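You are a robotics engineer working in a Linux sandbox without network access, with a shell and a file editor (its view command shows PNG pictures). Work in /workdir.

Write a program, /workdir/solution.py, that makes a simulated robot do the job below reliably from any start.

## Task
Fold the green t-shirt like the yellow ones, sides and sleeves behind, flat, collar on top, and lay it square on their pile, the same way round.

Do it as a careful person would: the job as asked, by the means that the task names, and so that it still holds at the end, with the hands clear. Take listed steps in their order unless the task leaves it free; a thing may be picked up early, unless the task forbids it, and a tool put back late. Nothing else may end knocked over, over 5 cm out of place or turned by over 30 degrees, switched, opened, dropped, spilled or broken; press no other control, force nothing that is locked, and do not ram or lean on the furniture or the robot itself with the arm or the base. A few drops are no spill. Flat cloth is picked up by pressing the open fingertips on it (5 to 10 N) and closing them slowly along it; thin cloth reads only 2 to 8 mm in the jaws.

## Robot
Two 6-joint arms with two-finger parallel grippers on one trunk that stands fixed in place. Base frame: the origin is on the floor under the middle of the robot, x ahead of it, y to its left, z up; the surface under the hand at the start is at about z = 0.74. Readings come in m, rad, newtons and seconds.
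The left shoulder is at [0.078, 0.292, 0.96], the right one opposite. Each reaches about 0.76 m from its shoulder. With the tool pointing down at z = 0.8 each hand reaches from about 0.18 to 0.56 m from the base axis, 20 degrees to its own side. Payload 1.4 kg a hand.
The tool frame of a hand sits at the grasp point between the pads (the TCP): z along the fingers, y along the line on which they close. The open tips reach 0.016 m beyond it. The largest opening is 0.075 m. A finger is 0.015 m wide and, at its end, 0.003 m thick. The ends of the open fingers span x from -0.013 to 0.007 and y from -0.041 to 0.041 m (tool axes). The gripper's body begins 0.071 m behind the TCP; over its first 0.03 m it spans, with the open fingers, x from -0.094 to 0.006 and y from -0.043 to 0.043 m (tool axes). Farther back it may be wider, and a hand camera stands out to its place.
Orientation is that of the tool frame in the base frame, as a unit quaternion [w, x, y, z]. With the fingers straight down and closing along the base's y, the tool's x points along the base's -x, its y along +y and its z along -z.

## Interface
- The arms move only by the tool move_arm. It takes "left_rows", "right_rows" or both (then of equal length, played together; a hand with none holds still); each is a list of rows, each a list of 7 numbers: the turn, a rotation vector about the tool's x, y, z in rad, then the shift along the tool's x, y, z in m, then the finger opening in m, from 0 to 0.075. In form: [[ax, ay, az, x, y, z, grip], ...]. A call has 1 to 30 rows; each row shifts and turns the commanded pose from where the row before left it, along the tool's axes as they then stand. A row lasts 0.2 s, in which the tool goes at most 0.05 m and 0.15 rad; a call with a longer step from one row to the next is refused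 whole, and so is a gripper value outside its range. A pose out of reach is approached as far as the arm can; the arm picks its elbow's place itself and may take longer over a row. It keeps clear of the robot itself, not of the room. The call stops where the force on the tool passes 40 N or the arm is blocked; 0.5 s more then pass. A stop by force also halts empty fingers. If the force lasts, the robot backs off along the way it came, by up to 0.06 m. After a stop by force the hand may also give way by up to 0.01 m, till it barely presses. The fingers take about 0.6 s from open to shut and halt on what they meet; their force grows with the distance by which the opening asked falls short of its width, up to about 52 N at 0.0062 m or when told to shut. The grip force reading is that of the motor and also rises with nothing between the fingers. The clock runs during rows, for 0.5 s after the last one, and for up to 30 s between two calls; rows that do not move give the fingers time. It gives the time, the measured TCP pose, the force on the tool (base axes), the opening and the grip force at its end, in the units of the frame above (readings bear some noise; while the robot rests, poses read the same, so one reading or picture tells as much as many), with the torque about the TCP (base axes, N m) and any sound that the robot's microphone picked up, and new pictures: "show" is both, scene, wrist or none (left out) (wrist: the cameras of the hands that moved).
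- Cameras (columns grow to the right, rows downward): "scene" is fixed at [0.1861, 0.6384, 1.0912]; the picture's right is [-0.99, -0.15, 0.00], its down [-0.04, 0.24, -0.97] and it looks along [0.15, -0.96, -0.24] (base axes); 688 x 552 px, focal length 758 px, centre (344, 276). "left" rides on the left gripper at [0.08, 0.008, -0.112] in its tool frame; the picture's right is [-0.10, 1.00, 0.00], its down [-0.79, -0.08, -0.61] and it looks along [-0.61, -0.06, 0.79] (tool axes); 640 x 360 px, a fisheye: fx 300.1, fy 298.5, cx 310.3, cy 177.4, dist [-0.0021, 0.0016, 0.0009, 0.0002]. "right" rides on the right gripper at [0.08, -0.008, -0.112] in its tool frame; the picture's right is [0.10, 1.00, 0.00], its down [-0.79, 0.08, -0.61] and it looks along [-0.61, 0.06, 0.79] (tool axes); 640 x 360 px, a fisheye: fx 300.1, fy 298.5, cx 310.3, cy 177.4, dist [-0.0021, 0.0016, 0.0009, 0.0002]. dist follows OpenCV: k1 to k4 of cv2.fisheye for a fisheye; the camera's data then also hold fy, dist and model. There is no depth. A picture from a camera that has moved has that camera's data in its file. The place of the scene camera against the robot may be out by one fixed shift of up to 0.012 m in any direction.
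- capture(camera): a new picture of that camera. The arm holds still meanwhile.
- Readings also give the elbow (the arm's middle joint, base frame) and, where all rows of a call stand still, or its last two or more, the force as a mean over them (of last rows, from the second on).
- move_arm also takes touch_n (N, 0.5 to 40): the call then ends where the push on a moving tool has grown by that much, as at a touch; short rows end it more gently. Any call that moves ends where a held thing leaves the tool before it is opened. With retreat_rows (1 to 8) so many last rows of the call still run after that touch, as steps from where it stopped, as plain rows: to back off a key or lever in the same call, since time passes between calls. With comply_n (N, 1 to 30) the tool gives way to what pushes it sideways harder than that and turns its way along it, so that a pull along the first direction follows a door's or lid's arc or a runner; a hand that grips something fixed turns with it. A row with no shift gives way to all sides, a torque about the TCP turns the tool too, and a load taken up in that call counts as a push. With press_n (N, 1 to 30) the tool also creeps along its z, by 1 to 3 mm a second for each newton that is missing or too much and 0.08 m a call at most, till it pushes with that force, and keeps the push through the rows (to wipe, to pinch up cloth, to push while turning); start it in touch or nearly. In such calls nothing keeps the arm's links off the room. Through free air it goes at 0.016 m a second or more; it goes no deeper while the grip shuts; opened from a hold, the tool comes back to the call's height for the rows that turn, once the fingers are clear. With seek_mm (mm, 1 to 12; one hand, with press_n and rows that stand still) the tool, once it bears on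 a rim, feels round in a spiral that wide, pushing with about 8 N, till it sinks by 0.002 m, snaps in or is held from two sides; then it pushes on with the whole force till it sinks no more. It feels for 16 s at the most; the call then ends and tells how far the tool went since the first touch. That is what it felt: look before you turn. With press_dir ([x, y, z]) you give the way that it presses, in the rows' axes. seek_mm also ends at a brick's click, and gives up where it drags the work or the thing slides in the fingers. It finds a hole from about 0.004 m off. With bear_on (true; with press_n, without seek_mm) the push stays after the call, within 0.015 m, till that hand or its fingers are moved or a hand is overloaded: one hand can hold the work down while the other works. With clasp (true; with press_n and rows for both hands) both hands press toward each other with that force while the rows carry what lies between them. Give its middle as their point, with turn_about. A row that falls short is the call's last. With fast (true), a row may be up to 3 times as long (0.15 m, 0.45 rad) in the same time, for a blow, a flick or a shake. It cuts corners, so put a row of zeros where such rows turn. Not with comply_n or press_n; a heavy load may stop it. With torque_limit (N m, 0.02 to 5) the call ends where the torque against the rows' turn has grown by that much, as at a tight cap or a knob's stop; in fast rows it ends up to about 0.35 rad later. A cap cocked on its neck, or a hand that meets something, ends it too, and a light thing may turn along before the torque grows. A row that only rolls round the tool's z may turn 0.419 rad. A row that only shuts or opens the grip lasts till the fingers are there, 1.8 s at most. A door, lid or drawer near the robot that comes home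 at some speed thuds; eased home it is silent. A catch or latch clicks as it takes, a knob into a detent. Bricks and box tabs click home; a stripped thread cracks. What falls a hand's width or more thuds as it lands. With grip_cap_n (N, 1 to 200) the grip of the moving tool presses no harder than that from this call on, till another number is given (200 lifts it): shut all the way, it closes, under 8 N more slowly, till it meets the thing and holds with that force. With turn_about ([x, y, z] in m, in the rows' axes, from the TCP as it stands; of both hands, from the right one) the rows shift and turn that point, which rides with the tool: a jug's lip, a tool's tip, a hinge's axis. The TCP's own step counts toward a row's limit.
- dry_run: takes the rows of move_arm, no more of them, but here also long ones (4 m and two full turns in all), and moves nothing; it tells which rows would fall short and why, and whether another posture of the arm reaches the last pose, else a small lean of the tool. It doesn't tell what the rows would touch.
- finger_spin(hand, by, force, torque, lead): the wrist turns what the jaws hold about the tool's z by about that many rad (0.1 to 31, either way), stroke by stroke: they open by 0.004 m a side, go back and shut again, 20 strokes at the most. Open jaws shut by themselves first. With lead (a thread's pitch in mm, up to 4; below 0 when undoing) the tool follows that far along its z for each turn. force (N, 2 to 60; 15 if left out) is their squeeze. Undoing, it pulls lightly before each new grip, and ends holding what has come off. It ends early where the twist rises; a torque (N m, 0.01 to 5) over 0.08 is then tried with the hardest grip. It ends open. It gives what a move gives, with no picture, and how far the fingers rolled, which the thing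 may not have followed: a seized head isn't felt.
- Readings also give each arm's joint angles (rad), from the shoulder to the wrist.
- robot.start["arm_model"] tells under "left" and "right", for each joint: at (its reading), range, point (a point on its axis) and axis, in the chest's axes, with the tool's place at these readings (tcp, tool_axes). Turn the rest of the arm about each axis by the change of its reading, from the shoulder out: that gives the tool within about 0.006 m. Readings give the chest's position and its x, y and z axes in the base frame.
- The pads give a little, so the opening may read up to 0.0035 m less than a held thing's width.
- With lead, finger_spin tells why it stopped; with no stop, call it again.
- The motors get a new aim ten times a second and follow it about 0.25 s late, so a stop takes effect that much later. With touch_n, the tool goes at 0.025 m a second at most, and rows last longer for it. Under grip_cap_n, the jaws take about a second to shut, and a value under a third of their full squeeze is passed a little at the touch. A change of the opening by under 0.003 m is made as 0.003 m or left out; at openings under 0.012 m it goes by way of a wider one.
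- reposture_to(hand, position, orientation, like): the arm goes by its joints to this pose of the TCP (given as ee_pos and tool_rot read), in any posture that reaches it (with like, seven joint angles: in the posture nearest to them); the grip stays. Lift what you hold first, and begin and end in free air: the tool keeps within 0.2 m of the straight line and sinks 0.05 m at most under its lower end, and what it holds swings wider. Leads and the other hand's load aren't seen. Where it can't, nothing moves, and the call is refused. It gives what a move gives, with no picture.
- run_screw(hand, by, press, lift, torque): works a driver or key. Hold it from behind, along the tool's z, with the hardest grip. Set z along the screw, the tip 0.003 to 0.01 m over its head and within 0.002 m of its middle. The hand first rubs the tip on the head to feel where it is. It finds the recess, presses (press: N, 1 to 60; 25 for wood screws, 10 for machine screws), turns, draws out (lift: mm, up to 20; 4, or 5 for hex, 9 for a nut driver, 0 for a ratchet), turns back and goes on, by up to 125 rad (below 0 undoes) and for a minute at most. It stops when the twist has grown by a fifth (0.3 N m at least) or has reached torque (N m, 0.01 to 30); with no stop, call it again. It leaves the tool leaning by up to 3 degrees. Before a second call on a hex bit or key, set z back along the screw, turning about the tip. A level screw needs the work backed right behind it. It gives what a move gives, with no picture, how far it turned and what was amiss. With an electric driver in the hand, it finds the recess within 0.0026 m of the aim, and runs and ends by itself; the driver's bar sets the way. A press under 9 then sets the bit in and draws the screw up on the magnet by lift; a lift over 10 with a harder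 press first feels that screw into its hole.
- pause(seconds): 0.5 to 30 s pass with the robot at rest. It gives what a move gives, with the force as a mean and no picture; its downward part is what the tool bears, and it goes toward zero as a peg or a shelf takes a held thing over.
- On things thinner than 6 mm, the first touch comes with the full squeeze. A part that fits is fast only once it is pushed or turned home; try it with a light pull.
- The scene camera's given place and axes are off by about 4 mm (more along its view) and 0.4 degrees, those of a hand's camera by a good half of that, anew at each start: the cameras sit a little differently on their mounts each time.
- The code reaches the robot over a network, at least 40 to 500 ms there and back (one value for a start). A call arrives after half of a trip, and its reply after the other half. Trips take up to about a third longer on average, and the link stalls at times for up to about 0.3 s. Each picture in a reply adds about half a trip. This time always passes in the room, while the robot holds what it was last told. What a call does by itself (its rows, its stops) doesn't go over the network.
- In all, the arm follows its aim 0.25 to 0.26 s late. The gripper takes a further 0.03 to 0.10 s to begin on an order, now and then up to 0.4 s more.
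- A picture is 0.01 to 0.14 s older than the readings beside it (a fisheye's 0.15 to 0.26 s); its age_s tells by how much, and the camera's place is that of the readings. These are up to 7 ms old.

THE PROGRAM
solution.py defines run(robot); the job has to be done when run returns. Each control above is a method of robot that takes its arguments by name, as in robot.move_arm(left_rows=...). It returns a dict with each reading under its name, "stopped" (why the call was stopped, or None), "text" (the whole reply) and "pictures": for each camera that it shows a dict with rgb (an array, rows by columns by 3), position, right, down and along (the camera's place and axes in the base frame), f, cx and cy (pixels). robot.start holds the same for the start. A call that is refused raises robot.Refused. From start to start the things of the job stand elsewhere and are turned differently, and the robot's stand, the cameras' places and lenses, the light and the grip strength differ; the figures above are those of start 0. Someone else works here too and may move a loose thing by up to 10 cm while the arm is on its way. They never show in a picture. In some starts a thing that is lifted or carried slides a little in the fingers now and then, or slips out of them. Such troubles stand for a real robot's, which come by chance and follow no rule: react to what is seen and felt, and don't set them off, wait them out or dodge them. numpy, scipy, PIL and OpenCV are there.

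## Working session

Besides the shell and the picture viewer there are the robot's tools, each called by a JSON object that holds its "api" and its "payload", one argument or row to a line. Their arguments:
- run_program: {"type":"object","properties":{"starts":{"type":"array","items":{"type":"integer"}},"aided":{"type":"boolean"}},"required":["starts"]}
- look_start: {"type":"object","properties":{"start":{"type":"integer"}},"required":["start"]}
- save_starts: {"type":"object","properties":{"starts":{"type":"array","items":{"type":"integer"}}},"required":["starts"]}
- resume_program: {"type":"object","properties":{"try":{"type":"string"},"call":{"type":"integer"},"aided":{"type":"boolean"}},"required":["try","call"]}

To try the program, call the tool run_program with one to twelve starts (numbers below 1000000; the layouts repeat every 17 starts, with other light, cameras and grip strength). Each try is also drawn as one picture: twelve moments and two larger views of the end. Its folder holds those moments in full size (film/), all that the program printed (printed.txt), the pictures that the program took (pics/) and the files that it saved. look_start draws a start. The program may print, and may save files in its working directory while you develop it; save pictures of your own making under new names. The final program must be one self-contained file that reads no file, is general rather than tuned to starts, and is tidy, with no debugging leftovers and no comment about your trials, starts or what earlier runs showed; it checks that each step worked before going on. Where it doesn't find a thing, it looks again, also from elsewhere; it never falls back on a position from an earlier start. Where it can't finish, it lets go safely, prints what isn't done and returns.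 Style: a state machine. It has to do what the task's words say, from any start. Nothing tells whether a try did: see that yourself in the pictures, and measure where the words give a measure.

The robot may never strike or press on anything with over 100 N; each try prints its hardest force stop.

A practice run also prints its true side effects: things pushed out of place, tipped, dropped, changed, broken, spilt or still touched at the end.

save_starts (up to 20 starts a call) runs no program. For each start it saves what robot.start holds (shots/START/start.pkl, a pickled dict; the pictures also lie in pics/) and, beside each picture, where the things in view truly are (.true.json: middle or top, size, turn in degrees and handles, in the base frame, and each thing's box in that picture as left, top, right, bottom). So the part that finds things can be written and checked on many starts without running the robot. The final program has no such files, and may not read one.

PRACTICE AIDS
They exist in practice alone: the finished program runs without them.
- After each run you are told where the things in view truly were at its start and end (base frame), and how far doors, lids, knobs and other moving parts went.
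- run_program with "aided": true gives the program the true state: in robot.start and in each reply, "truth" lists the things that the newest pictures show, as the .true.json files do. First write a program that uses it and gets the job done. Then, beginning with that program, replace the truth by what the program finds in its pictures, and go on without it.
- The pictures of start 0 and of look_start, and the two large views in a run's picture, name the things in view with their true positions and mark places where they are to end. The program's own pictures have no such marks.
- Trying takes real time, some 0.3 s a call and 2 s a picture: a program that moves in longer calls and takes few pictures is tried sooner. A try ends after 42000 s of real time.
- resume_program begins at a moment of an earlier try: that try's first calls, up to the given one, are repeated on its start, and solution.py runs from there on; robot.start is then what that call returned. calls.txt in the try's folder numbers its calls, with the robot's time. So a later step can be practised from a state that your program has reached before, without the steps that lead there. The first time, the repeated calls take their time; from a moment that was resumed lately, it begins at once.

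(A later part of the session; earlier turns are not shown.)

```bash
cd /workdir && wc -l src/*.py && ls dev runs | head -100
```

```text
  336 src/a_motion.py
  340 src/b_camera.py
  182 src/c_hands.py
  356 src/d_job.py
 1214 total
dev:
base.py
c1.py
c10.py
c11.py
c12.py
c13.py
c14.py
c15.py
c16.py
c17.py
c18.py
c19.py
c2.py
c20.py
c21.py
c22.py
c23.py
c24.py
c25.py
c26.py
c27.py
c28.py
c29.py
c3.py
c30.py
c31.py
c32.py
c4.py
c5.py
c6.py
c7.py
c8.py
c9.py
e1.py
e10.py
e11.py
e12.py
e13.py
e14.py
e2.py
e3.py
e4.py
e5.py
e6.py
e7.py
e8.py
e9.py
ed.py
fake.py
fake_hooks.py
harness.py
k1.py
k2.py
k3.py
k4.py
k5.py
lib.py
m0.png
m1.png
m2.png
mont.py
p1.py
p2.py
p3.py
p4.py
p5.py
pl.py
pl2.py
prim.py
probes.pkl
probes2.pkl
r1.py
r2.py
ref_err.txt
res.py
t1.py
t2.py
t3.py
t4.py
t5.py
t6.py
t7.py
t8.py
tags.py
top.py
tow_016.pkl
tr.py
v.png
v1.png
v2.png

runs:
002_start1
003_start0
004_start0
004_start17
004_start34
005_start0
005_start102
```

```bash
cd /workdir && cat src/d_job.py
```

```text
# ------------------------------------------------------------------ the job

HALF_WIDTH = 0.085      # of the shirt with its sides folded in
LENGTH = 0.396          # from the hem to the collar's tips
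ROLL = 0.01             # height of the rim where the cloth is folded
CORNERS = np.array([[-.5, -.5], [.5, -.5], [.5, .5], [-.5, .5]])
SHEAR = 0.009           # the upper half creeps sideways by this much when the shirt is folded and towed
SHORT = 0.04            # the tow ends this far short, which leaves room for a last, measured pull


class Job:
    """The state machine. Each state does one step, checks it, and returns the next state."""

    cuff_goal, cuff_apex, cuff_tilt, cuff_swing, hem_goal = (0.285, 0.013), 0.115, 15, 0, 0.043
    overhang, tow_height = 0.032, 0.145
    pull_inside, pull_opening, pull_lift = 0.014, 0.042, 0.015

    def __init__(self, robot):
        self.hands = Hands(robot)
        self.seen = [View(self.hands, hand, robot.start["pictures"][hand]) for hand in HANDS]
        self.shirt = self.neck = self.hem = self.bulge = self.pack = self.size = None
        self.spread = ["right", "left"]     # the sides that are not folded in yet
        self.visits = {}

    def run(self):
        # For each state: how often it may be entered, and where to go on when it fails.
        rules = {self.survey: (3, self.survey),
                 self.check_shirt: (12, self.check_shirt),
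                 self.centre: (4, self.check_shirt),
                 self.fold_side: (6, self.check_shirt),
                 self.check_strip: (10, self.check_strip),
                 self.tuck: (4, self.check_strip),
                 self.fold_half: (4, self.check_strip),
                 self.check_pack: (8, self.check_pack),
                 self.tow: (4, self.check_pack),
                 self.check_pile: (8, self.check_pack),
                 self.square: (3, self.check_pile)}
        state = self.survey
        while state is not None:
            most, fallback = rules[state]
            self.visits[state] = self.tried(state) + 1
            if self.tried(state) > most:
                print(f"Not done: the shirt is not folded and square on the pile; the step '{state.__name__}' did not work.")
                break
            try:
                state = state()
            except (Failed, self.hands.robot.Refused) as error:
                print(f"{state.__name__}: {error}")
                state = fallback
                self.hands.let_go()
        self.hands.travel(PARKED, OPEN)

    def tried(self, state):
        return self.visits.get(state, 0)

    @property
    def pile(self):
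        return self.hands.pile

    # Looking

    def look_over(self, place):
        """Both hands look down on the table round this place."""
        shift = np.r_[np.clip(place - np.array([0.43, 0]), [-0.08, -0.05], [0.04, 0.05]), 0, 0, 0, 0]
        poses = {hand: [0.43, 0.17, 0.98, -78, 10, -5] if hand in self.spread else [0.43, 0.145, 0.96, -78, 10, 2]
                 for hand in HANDS}
        self.seen = self.hands.look({hand: mirrored(pose, hand) + shift for hand, pose in poses.items()}, 0.02)
        return self.seen

    def look_round(self, place):
        """The right hand looks down on this place from two opposite sides."""
        out = Spot(*place, bearing(place - self.hands.arms["right"].foot))
        poses = [out.pose(-0.05, -side * 0.03, 0.28, 85 * side, -12 * side, -10) for side in (1, -1)]
        poses.sort(key=lambda pose: abs(pose[3] - self.hands.here("right", out.heading)[3]))
        self.seen = [self.hands.look({"right": pose}, OPEN)[0] for pose in poses]
        return self.seen

    def set_pile(self, views):
        pile = find_pile(views)
        if pile is None:
            raise Failed("the pile is not in sight")
        self.hands.pile = pile

    def set_pack(self, near, level):
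        pack, size = find_pack(self.look_round(near), self.pack, level + ROLL)
        if pack is None:
            raise Failed("the folded shirt is not in sight")
        self.pack, self.size = pack, size

    def outline(self):
        """The shirt's outline with the sides folded so far."""
        low, high = (SIDE[side] * (1 if side in self.spread else HALF_WIDTH) for side in ("right", "left"))
        return np.clip(SHIRT, [-1, low], [1, high])

    def locate(self):
        """Look again where the shirt lies."""
        views, outline = self.look_over(self.shirt.world([0.2, 0])), self.outline()
        rough, score = search(views, "green", CLOTH, outline, self.shirt.heading + np.arange(-30, 31, 3))
        if score < 0.4:
            raise Failed("the green shirt is not in sight")
        self.shirt = fit_part(rim_points(views, CLOTH), rough, outline, [0.2, 0], 0.3)

    def work_spot(self):
        """Where both hands reach all of the shirt and it is clear of the pile."""
        rim = blend(SHIRT, 60)
        for y in np.arange(0.008, 0.1, 0.008):
            spot = Spot(0.25, y, -1)
            if self.pile.distance(np.c_[spot.world(rim), [TABLE] * len(rim)]).min() > 0.022:
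                break
        return spot.moved(0, -0.012) if self.spread == ["left"] else spot

    def off_centre(self):
        hem, collar = self.work_spot().local(self.shirt.world([[0, 0], [LENGTH, 0]]))
        slack = 1 + 0.3 * self.tried(self.centre) + 0.5 * (2 - len(self.spread))
        return max(abs(hem[0]) / 0.018, abs(hem[1]) / 0.025, abs(collar[1]) / 0.035) > slack

    # States

    def survey(self):
        """Find the shirt and the pile; each new try looks from elsewhere."""
        aside = [(0, 0), (0.07, 0.08), (-0.04, -0.08)][self.tried(self.survey) - 1]
        views = self.seen + self.hands.look({"left": [0.37 + aside[0], 0.06 + aside[1], 0.96, -10, 0, 0],
                                             "right": [0.33 + aside[0], -0.40 + aside[1], 1.0, -5, 0, 0]}, OPEN)
        rough, score = search(views, "yellow", PILE_RIM, FOLDED)
        if score < 0.2:
            raise Failed("the pile is not in sight")
        pile_views = self.look_round(rough.origin)
        self.shirt = find_shirt(views + self.look_over(np.add([0.43, 0], aside)))
        if self.shirt is None:
            raise Failed("the green shirt is not in sight")
        self.set_pile(pile_views)
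        return self.centre if self.off_centre() else self.fold_side

    def check_shirt(self):
        self.locate()
        return self.centre if self.off_centre() else self.fold_side if self.spread else self.check_strip

    def centre(self):
        """Slide the shirt to the work spot, pressing where it is drawn rather than pushed."""
        shirt, goal = self.shirt, self.work_spot()
        cloth = np.mgrid[0.02:0.38:0.04, -0.14:0.15:0.04].reshape(2, -1).T
        moves = shirt.local(goal.world(cloth)) - cloth
        moves /= np.linalg.norm(moves, axis=1, keepdims=True) + 0.01

        def pushing(u):
            offsets = cloth - np.c_[0 * cloth[:, 0] + u, 0.115 * np.sign(cloth[:, 1])]
            return (np.linalg.norm(offsets, axis=1) + (offsets * moves).sum(1)).sum()

        def way(hand, u):
            k, v = SIDE[hand], 0.115 if hand in self.spread else 0.062
            first, last = (spot.pose(u, k * v, 0, -45 * k) for spot in (shirt, goal))
            return blend([first, last + 0.1 * (last - first)], 7)

        choices = [{hand: way(hand, u) for hand in HANDS} for u in sorted((0.05, 0.13, 0.22, 0.3), key=pushing)]
        self.hands.slide(self.hands.best_plan(choices, [[25, 1, 20]] * 2), 6, 0.045)
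        self.shirt = goal
        return self.check_shirt

    def fold_side(self):
        """Fold one side onto the back: its own hand takes the cuff, the other one the hem's corner."""
        side = self.spread[0]
        k, other, points = SIDE[side], OTHER[side], rim_points(self.seen, CLOTH)
        sleeve = fit_part(points, self.shirt, SHIRT, [0.285, k * 0.21], 0.07)
        hem = fit_part(points, self.shirt, SHIRT, [0.02, k * 0.14], 0.07)
        edges = {side: sleeve.moved(0.283, k * 0.2275, k * 121), other: hem.moved(0.024, k * 0.1505, k * 90)}
        cuff = arc(edges[side].pose(-0.007, 0, 0, -90 * k, 0, 5),
                   self.shirt.pose(self.cuff_goal[0], -k * self.cuff_goal[1], 0.02, -20 * k, self.cuff_tilt * k, 10), self.cuff_apex)
        cuff[:, :2] += np.outer(np.sin(np.linspace(0, np.pi, len(cuff))), self.cuff_swing * self.shirt.axes[:, 0])
        choices = [{side: cuff, other: arc(edges[other].pose(-0.007, 0, 0, (about - 90) * k),
                                           hem.pose(0.024, k * self.hem_goal, 0.016, about * k, tilt * k), 0.045)}
                   for about, tilt in ((0, 15), (165, -15))]
        paths = self.hands.pinch(self.hands.best_plan(choices, [LEVEL, LOOSE, LOOSE]), edges, 0.028)
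        self.spread.pop(0)
        self.lay_over({hand: paths[hand] for hand in (other, side)}, self.shirt.axes @ [0, -k])
        return self.check_shirt if self.spread else self.check_strip

    def lay_over(self, paths, onward):
        """Carry a flap over and let it go. If that is cut short, the hands that still hold finish one by one."""
        hands, wipe = self.hands, np.r_[0.03 * onward, 0.016]
        if hands.carry(paths):
            hands.release({hand: wipe for hand in paths})
            return
        for hand, path in sorted(paths.items(), key=lambda item: hands.holds(item[0])):
            if hands.holds(hand):
                done = np.linalg.norm(path[:-1, :3] - hands.pose(hand)[:3], axis=1).argmin()
                rest = blend(np.vstack([hands.here(hand, path[done, 3]), path[done + 1:]]), len(path))
                hands.carry(hands.plan({hand: rest}, [FIXED, LOOSE, LOOSE])[0])
            hands.release({hand: wipe})
            hands.travel({hand: PARKED[hand]})

    def check_strip(self):
        """With both sides folded in, nothing may stand out sideways."""
        self.locate()
        self.neck = fit_part(rim_points(self.seen, CLOTH), self.shirt, SHIRT, [0.39, 0], 0.065)
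        local = np.vstack([points[SIDE[view.hand] * points[:, 1] > 0] for view in self.seen
                           for points in [self.shirt.local(rim_points([view], TABLE + ROLL))]])
        local = local[(abs(local - [0.2, 0]) < [0.24, 0.27]).all(1)]
        lower = local[abs(local[:, 0] - 0.07) < 0.05, 1]
        sides, end = [lower[k * lower > 0.045] for k in (1, -1)], local[(abs(local) < [0.035, 0.06]).all(1), 0]
        if min(map(len, [*sides, end])) < 3:
            raise Failed("the shirt's hem is not in sight")
        self.hem = self.shirt.moved(np.median(end), sum(map(np.median, sides)) / 2)
        self.bulge = local[np.argsort(abs(local[:, 1]))[-3]]
        if abs(self.bulge[1]) > HALF_WIDTH + 0.028 and self.tried(self.tuck) < 4:
            return self.tuck
        return self.centre if self.off_centre() else self.fold_half

    def tuck(self):
        """Fold in what still stands out."""
        u, v = self.bulge
        hand = "left" if v > 0 else "right"
        k, u = SIDE[hand], max(u, 0.028) if u < 0.2 else u - 0.012
        edge = self.shirt.moved(u, v, 90 * k)
        edge = onto_rim(rim_points(self.seen, CLOTH), edge, 0.01, 0.04) or edge
        beyond = abs(self.shirt.local(edge.origin)[1]) - HALF_WIDTH
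        path = arc(edge.pose(-0.007, 0, 0, -90 * k),
                   self.shirt.pose(u, k * min(HALF_WIDTH + 0.03 - beyond, 0.055), 0.018, 0, 15 * k), 0.65 * beyond)
        self.hands.go({OTHER[hand]: PARKED[OTHER[hand]]})
        paths = self.hands.best_plan([{hand: path}], [LEVEL, LOOSE, LOOSE])
        self.lay_over(self.hands.pinch(paths, {hand: edge}, 0.028), -edge.axes[:, 0])
        return self.check_strip

    def fold_half(self):
        """Take the shoulders and lay them on the hem, which brings the front and the collar to the top."""
        hands, hem = self.hands, self.hem.moved(0, -SHEAR)
        edges = {hand: self.neck.moved(0.381, k * 0.073, k * 15) for hand, k in SIDE.items()}
        opening = 0.028 + 0.005 * self.tried(self.fold_half)

        def onto(points, spot):
            return onto_shoulder(points, spot, np.sign(self.neck.local(spot.origin)[1]))

        def plan():
            wishes, span = {}, np.linalg.norm(edges["left"].origin - edges["right"].origin)
            for hand, k in SIDE.items():
                first = edges[hand].pose(-0.003 - opening / 2, 0, 0, -90 * k, 0, 20)
                last = hem.pose(0.039 - self.overhang, k * (span / 2 - 0.005), 0.03, -95 * k, 20 * k, 25)
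                wishes[hand] = first + np.outer(blend([0, 0.07, 0.26, 0.5, 0.77, 1], 16), last - first)
                wishes[hand][:, 2] += blend([0, 0.068, 0.129, 0.15, 0.088, 0], 16)
            return hands.best_plan([wishes], [LEVEL, LOOSE, LOOSE])

        hands.hover(plan(), CLOTH, opening + 0.016)
        for view in hands.views(HANDS):
            edges[view.hand] = onto(rim_points([view], CLOTH), edges[view.hand])
        if None in edges.values():
            raise Failed("a shoulder is not where it was")
        paths = hands.pinch(plan(), edges, opening, onto=onto, tries=1)
        if not hands.carry(paths, 0.028):
            done = np.linalg.norm(paths["right"][:, :3] - hands.pose("right")[:3], axis=1).argmin()
            if done < 12 or not hands.reply["stopped"] and not all(map(hands.holds, HANDS)):
                hands.follow({hand: raised(path[done::-1], 0.008) for hand, path in paths.items()})
                hands.release({hand: np.r_[self.neck.axes @ [0.02, 0], 0.016] for hand in HANDS})
                raise Failed("the shoulders did not get over, and were laid back")
            hands.follow({hand: path[done:] for hand, path in paths.items()})
        hands.release({hand: np.r_[hem.axes @ [-0.032, 0.01 * k], 0.016] for hand, k in SIDE.items()}, 0.024)
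        self.pack = hem.moved(0.08, 0, 180)
        return self.check_pack

    def check_pack(self):
        """Look where the pile and the folded shirt are now."""
        self.hands.go({"left": PARKED["left"]})
        if not self.tried(self.tow):
            self.set_pile(self.look_round(self.pile.origin))
        self.set_pack(self.pack.origin, TABLE)
        return self.check_pile if np.linalg.norm(self.pile.local(self.pack.origin)) < 0.08 else self.tow

    def tow(self):
        """Draw the folded shirt by a corner of its fold round in a curve and up onto the pile."""
        hands, pack, pile = self.hands, self.pack, self.pile
        corner = onto_corner(rim_points(self.seen, TABLE + ROLL), pack.moved(*-self.size / 2, -135), 0.04, 0.06)
        if corner is None:
            raise Failed("the folded shirt's corner is not in sight")
        wish = corner.pose(-0.016, -0.008, 0, 75, 0, 8)
        paths = hands.best_plan([{"right": wish[None]}], [LEVEL])
        (aim,) = hands.pinch(paths, {"right": corner}, 0.052, TABLE + ROLL, onto_corner)["right"]
        start = hands.here("right")
        held = pack.local((wish + start - aim)[:2] - 0.01 * corner.axes[:, 0])
        turning = wrapped(pile.heading - pack.heading + 90) - 90
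        first = Spot(*start[:2], pack.heading + bearing(held))
        last = Spot(*pile.world(held + [SHORT, 0]), first.heading + turning)
        places, headings, heights = tow_path(first, last, pile, hands.arms["right"].foot, self.tow_height)
        count = len(places)
        wish = np.c_[places, TABLE + heights, start[3] + headings - headings[0] + blend([0, 12, 12, 12, 12], count),
                     blend([0, 10, 25, 25, 20], count), [8] * count]
        wish[0] = start
        paths, _ = hands.plan({"right": wish}, [FIXED] + [[10, 20, 20]] * 6)
        arrived = hands.carry(paths, 0.022)
        if arrived:
            hands.catch_up("right", paths["right"][-1])
        done = np.linalg.norm(places - hands.pose("right")[:2], axis=1).argmin()
        towed = Spot(*places[done], headings[done])
        self.pack = towed.moved(-np.linalg.norm(held), 0, -bearing(held))
        hands.release({"right": np.r_[towed.axes @ [0.04, 0], 0.012]}, 0.035)
        return self.check_pile if arrived else self.check_pack

    def check_pile(self):
        """The shirt has to lie square on the pile, the same way round, and be of its size."""
        self.set_pack(self.pile.origin, PILE_TOP)
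        self.hands.pile = follow_pile(self.seen, self.pile)
        if self.tried(self.square) < 3 and self.pulls():
            return self.square
        wanted = np.array([Pile.length, Pile.width])
        off = abs(self.pile.local(self.pack.world(CORNERS * self.size)) - CORNERS * wanted).max()
        print("Done: the folded shirt lies square on the pile." if max(off, *abs(self.size - wanted)) < 0.025 else
              "Not done: the folded shirt lies on the pile, but does not match it.",
              f"It measures {100 * self.size[1]:.1f} by {100 * self.size[0]:.1f} cm;",
              f"its edges are up to {100 * off:.1f} cm off the pile's.")
        return None

    def pulls(self):
        """Places on the fold, each with the pull there that would square the shirt better; the best comes first.

        Only the fold gives a hold on all layers. A pull moves the shirt along it and turns it by its moment."""
        drag_centre, gyration, weights, found = 0.015, 0.06, np.array([0.6, 1, 0.1]), []
        turning = wrapped(self.pile.heading - self.pack.heading)
        fold = self.pack.moved(-self.size[0] / 2, 0)
        midway = fold.moved(max(self.size[0] / 2 - 0.006, 0.09), 0, turning / 2)
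        needed = weights * np.r_[midway.local(self.pile.origin), np.radians(turning)]
        for v in np.linspace(-0.06, 0.06, 13):
            hold = np.array([-0.077, v - drag_centre])
            across = np.array([-hold[1], hold[0]])
            ways = np.radians(bearing(hold) + np.arange(-24, 25, 3))
            forces = np.c_[np.cos(ways), np.sin(ways)]
            motions = weights * np.c_[forces, forces @ across / gyration ** 2]
            motion = max(motions / np.linalg.norm(motions, axis=1, keepdims=True), key=needed.dot)
            motion = motion * max(motion @ needed, 0)
            gain = np.linalg.norm(needed) - max(np.linalg.norm(needed - motion), 0.003)
            if gain > 0.007:
                *shift, angle = motion / weights
                found.append((gain - 0.02 * abs(v), fold.moved(0, v, 180), midway.axes @ (shift + angle * across)))
        return [pull[1:] for pull in sorted(found, key=lambda pull: -pull[0])]

    def square(self):
        """Pinch the shirt's fold and draw it into line with the pile."""
        hands = self.hands
        for edge, pull in self.pulls():
            outward, choices = edge.axes[:, 0], []
            for side in (1, -1):
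                first = edge.pose(-self.pull_inside, 0, Pile.height + 0.008, 90 * side)
                last = raised(first, self.pull_lift) + np.r_[pull - 0.007 * outward, 0, 0, 12 * side, 0]
                choices.append({"right": arc(first, last, 0.008, 5)})
            try:
                paths = hands.best_plan(choices, [LEVEL, [5, 15, 15]])
            except Failed:
                continue
            paths = hands.pinch(paths, {"right": edge}, self.pull_opening, PILE_TOP + ROLL, onto_fold)
            if hands.carry(paths, 0.012):
                hands.catch_up("right", paths["right"][-1])
            hands.release({"right": np.r_[0.04 * outward, 0.012]}, 0.035)
            return self.check_pile
        raise Failed("the hand does not reach the shirt's fold")


def run(robot):
    Job(robot).run()
```

```bash
cd /workdir && cat src/c_hands.py
```

```text
# ------------------------------------------------------------------ handling cloth

OPEN = 0.075
# Degrees of heading, tilt and lean that are cheap to give: none, with both fingertips on the table, in the air.
FIXED, LEVEL, LOOSE = [0.1, 0.1, 0.1], [12, 1.2, 15], [22, 17, 25]


def mirrored(pose, hand):
    """A pose given for the left hand, for either hand."""
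    return np.array(pose, float) * [1, SIDE[hand], 1, SIDE[hand], SIDE[hand], 1]


PARKED = {hand: mirrored([0.46, 0.33, 0.93, 0, 0, 10], hand) for hand in HANDS}


def arc(first, last, height, count=11):
    """A path that rises steeply from one pose and sinks steeply to another."""
    time = np.linspace(0, 1, count)
    share = 0.5 * time + 0.25 * (1 - np.cos(np.pi * time))
    path = first + np.outer(share, last - first)
    path[:, 2] += height * (1 - abs(2 * share - 1) ** 1.4) ** (1 / 1.4)
    return path


def tow_path(first, last, pile, foot, height, count=24):
    """Places, headings and heights that take a towed corner from one spot on the table to another on the pile.

    The cloth follows like a trailer, whose drawbar is the shorter the higher the corner is held."""
    reach, sharpest = 0.61, 50

    def drive(x):
        step, spots = x[0] / count, [[*first.origin, np.radians(first.heading), 0.025]]
        for i, steering in enumerate(np.radians(blend(x[1:], count))):
            east, north, heading, lift = spots[-1]
            turning = np.sin(steering) * step / (0.165 - 0.4 * lift)
            course = heading + turning / 2 + steering
            place = np.array([east + step * np.cos(course), north + step * np.sin(course), TABLE])
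            lift = min(np.interp(pile.distance(place), [0.03, 0.15], [height, 0.025]),
                       pile.height + 0.028 + 1.3 * step * (count - 1 - i))
            spots.append([*place[:2], heading + turning, lift])
        spots = np.array(spots)
        return spots[:, :2], np.degrees(spots[:, 2]), spots[:, 3]

    def residuals(x):
        places, headings, _ = drive(x)
        too_far = np.maximum(np.linalg.norm(places - foot, axis=1) - reach, 0)
        past_corner = np.maximum(((pile.local(places) - [0.11, 0.1]) * [1, -1]).min(1), 0)
        return np.r_[(places[-1] - last.origin) / 0.0005, headings[-1] - last.heading, too_far / 0.01,
                     past_corner / 0.015, x[0] / 0.2, x[1:] / 40, np.maximum(abs(x[1:]) - sharpest, 0) / 5,
                     np.diff(x[1:]) / 25]

    steering = np.clip((last.heading - first.heading) / 4, -45, 45)
    guess = np.r_[np.linalg.norm(last.origin - first.origin) * (1 + abs(steering) / 120), [steering] * 5]
    return drive(least_squares(residuals, guess, x_scale=[0.1] + [20] * 5, max_nfev=40).x)


class Hands(Body):
    """Looks, presses, pinches, carries and lets go."""

    def go(self, goals, grip=None):
        for _ in range(2):
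            if self.travel(goals, grip):
                return
        idle = {hand: PARKED[hand] for hand in HANDS}
        if not (self.travel(idle, grip) and self.travel(goals, grip)):
            raise Failed("an arm found no free way")

    def views(self, hands):
        self.call({hand: [[0.0] * 6 + [self.arms[hand].grip]] for hand in hands}, show="wrist")
        return [View(self, hand, self.reply["pictures"][hand]) for hand in hands]

    def look(self, poses, opening):
        paths, _ = self.plan({hand: np.array([pose], float) for hand, pose in poses.items()}, [[15, 10, 8]])
        self.go({hand: path[0] for hand, path in paths.items()}, opening)
        return self.views(poses)

    def here(self, hand, heading=0):
        """The hand's place as measured and its angles as told, with the heading nearest to the given one."""
        arm = self.arms[hand]
        pose = np.r_[self.pose(hand)[:3], to_pose(*arm.as_true(arm.place, arm.frame))[3:]]
        pose[3] = heading + wrapped(pose[3] - heading)
        return pose

    def rise(self, hands, by=0.04):
        wishes = {hand: np.array([self.here(hand), raised(self.here(hand), by)]) for hand in hands}
        self.follow({hand: path[1:] for hand, path in self.plan(wishes, [FIXED, [8, 8, 8]])[0].items()})

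    def hover(self, paths, level, opening):
        """Go a little above the places on this level where the paths begin."""
        wishes = {hand: np.array([np.r_[path[0, :2], level + 0.04, path[0, 3:]]]) for hand, path in paths.items()}
        self.go({hand: path[0] for hand, path in self.plan(wishes, [[3, 3, 3]])[0].items()}, opening)

    def downward(self, hands, force):
        """The options that make these hands press straight down."""
        push = -sum(self.arms[hand].frame[2] for hand in hands)
        return {"press_n": force, "press_dir": (push / np.linalg.norm(push)).tolist()}

    def press(self, poses, level, force, opening):
        """Set the open fingertips down on cloth that is expected at this level."""
        paths = {}
        for hand, pose in poses.items():
            low = np.r_[pose[:2], level + 0.003 + 0.01 * abs(np.sin(np.radians(pose[5]))), pose[3:]]
            paths[hand] = np.array([raised(low, 0.022), low])
        if not self.follow(paths, grip=opening, step=0.014):
            raise Failed("a hand did not get down to the cloth")
        for rows in (5, 3, 3):
            self.still(paths, [opening] * rows, **self.downward(paths, force))
            paths = [hand for hand in paths if self.reply[hand + "_wrist_force"][2] < 0.4 * force]
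            if not paths:
                break

    def slide(self, paths, force, opening):
        """Press on the spread cloth and push it along the paths."""
        self.hover(paths, CLOTH + 0.005, opening)
        for view in self.views(paths):
            if not view.sample(view.masks["green"], paths[view.hand][None, :1, :2], CLOTH).all():
                raise Failed("the cloth is not where it was")
        self.press({hand: path[0] for hand, path in paths.items()}, CLOTH, force, opening)
        for hand, path in paths.items():
            path[:, 2] = self.pose(hand)[2] - 0.003
        self.follow({hand: path[1:] for hand, path in paths.items()}, step=0.014, **self.downward(paths, force))
        self.rise(paths)

    def pinch(self, paths, edges, opening, level=CLOTH, onto=onto_rim, tries=3):
        """Pinch the cloth's rim where the paths begin, and return the paths from where it is held.

        edges are the spots on the rim there, with u outward. A hand that misses takes a deeper bite."""
        paths = {hand: path.copy() for hand, path in paths.items()}
        edges, empty = dict(edges), list(paths)
        self.hover(paths, level, min(opening + 0.016, OPEN))
        for deeper in 0.004 * np.arange(tries):
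            for view in self.views(empty):
                hand = view.hand
                seen = onto(rim_points([view], level), edges[hand])
                if seen is None:
                    raise Failed("the cloth's edge is not where it was")
                paths[hand][:, :2] += seen.origin - edges[hand].origin
                edges[hand] = seen
            outward = {hand: np.r_[edges[hand].axes[:, 0], 0, 0, 0, 0] for hand in empty}
            self.press({hand: paths[hand][0] - deeper * outward[hand] for hand in empty}, level, 7, opening)
            self.still(empty, [0.0])
            for hand in filter(self.holds, empty):
                paths[hand] += np.outer(np.linspace(-deeper, 2.5 * deeper, len(paths[hand])), outward[hand])
            empty = [hand for hand in empty if not self.holds(hand)]
            if not empty:
                return paths
            opening = min(opening + 0.008, OPEN)
            self.rise(empty)
            self.still(empty, [opening])
        raise Failed("the fingers got no hold of the cloth")

    def carry(self, paths, step=0.025):
        """Follow the paths with cloth in the hands. Returns whether it arrived in all of them."""
        return self.follow({hand: path[1:] for hand, path in paths.items()}, step=step) and all(map(self.holds, paths))

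    def catch_up(self, hand, goal):
        """Make up for the way by which the soft arm has fallen short of its goal."""
        short = goal[:3] - self.pose(hand)[:3]
        if np.linalg.norm(short) > 0.004:
            self.follow({hand: np.array([goal + np.r_[short, 0, 0, 0]])})

    def release(self, wipes, opening=0.02):
        """Open the fingers a little and draw them off by the wipes, which lays the pinched rim down flat."""
        self.still(wipes, [opening])
        wishes = {}
        for hand, wipe in wipes.items():
            clear = self.here(hand) + np.r_[wipe, 0, 0, 0]
            wishes[hand] = np.array([self.here(hand), clear, raised(clear, 0.03)])
        paths, _ = self.plan(wishes, [FIXED, [15, 15, 15], LOOSE])
        if not self.follow({hand: path[1:] for hand, path in paths.items()}, step=0.025):
            for hand in wipes:
                self.rise([hand])

    def let_go(self):
        """Open both hands gently and lift those that are down at the cloth."""
        for hand in HANDS:
            if self.arms[hand].grip < 0.02:
                self.still([hand], [0.025])
            if self.pose(hand)[2] < TABLE + 0.08:
                self.rise([hand], 0.06)
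```

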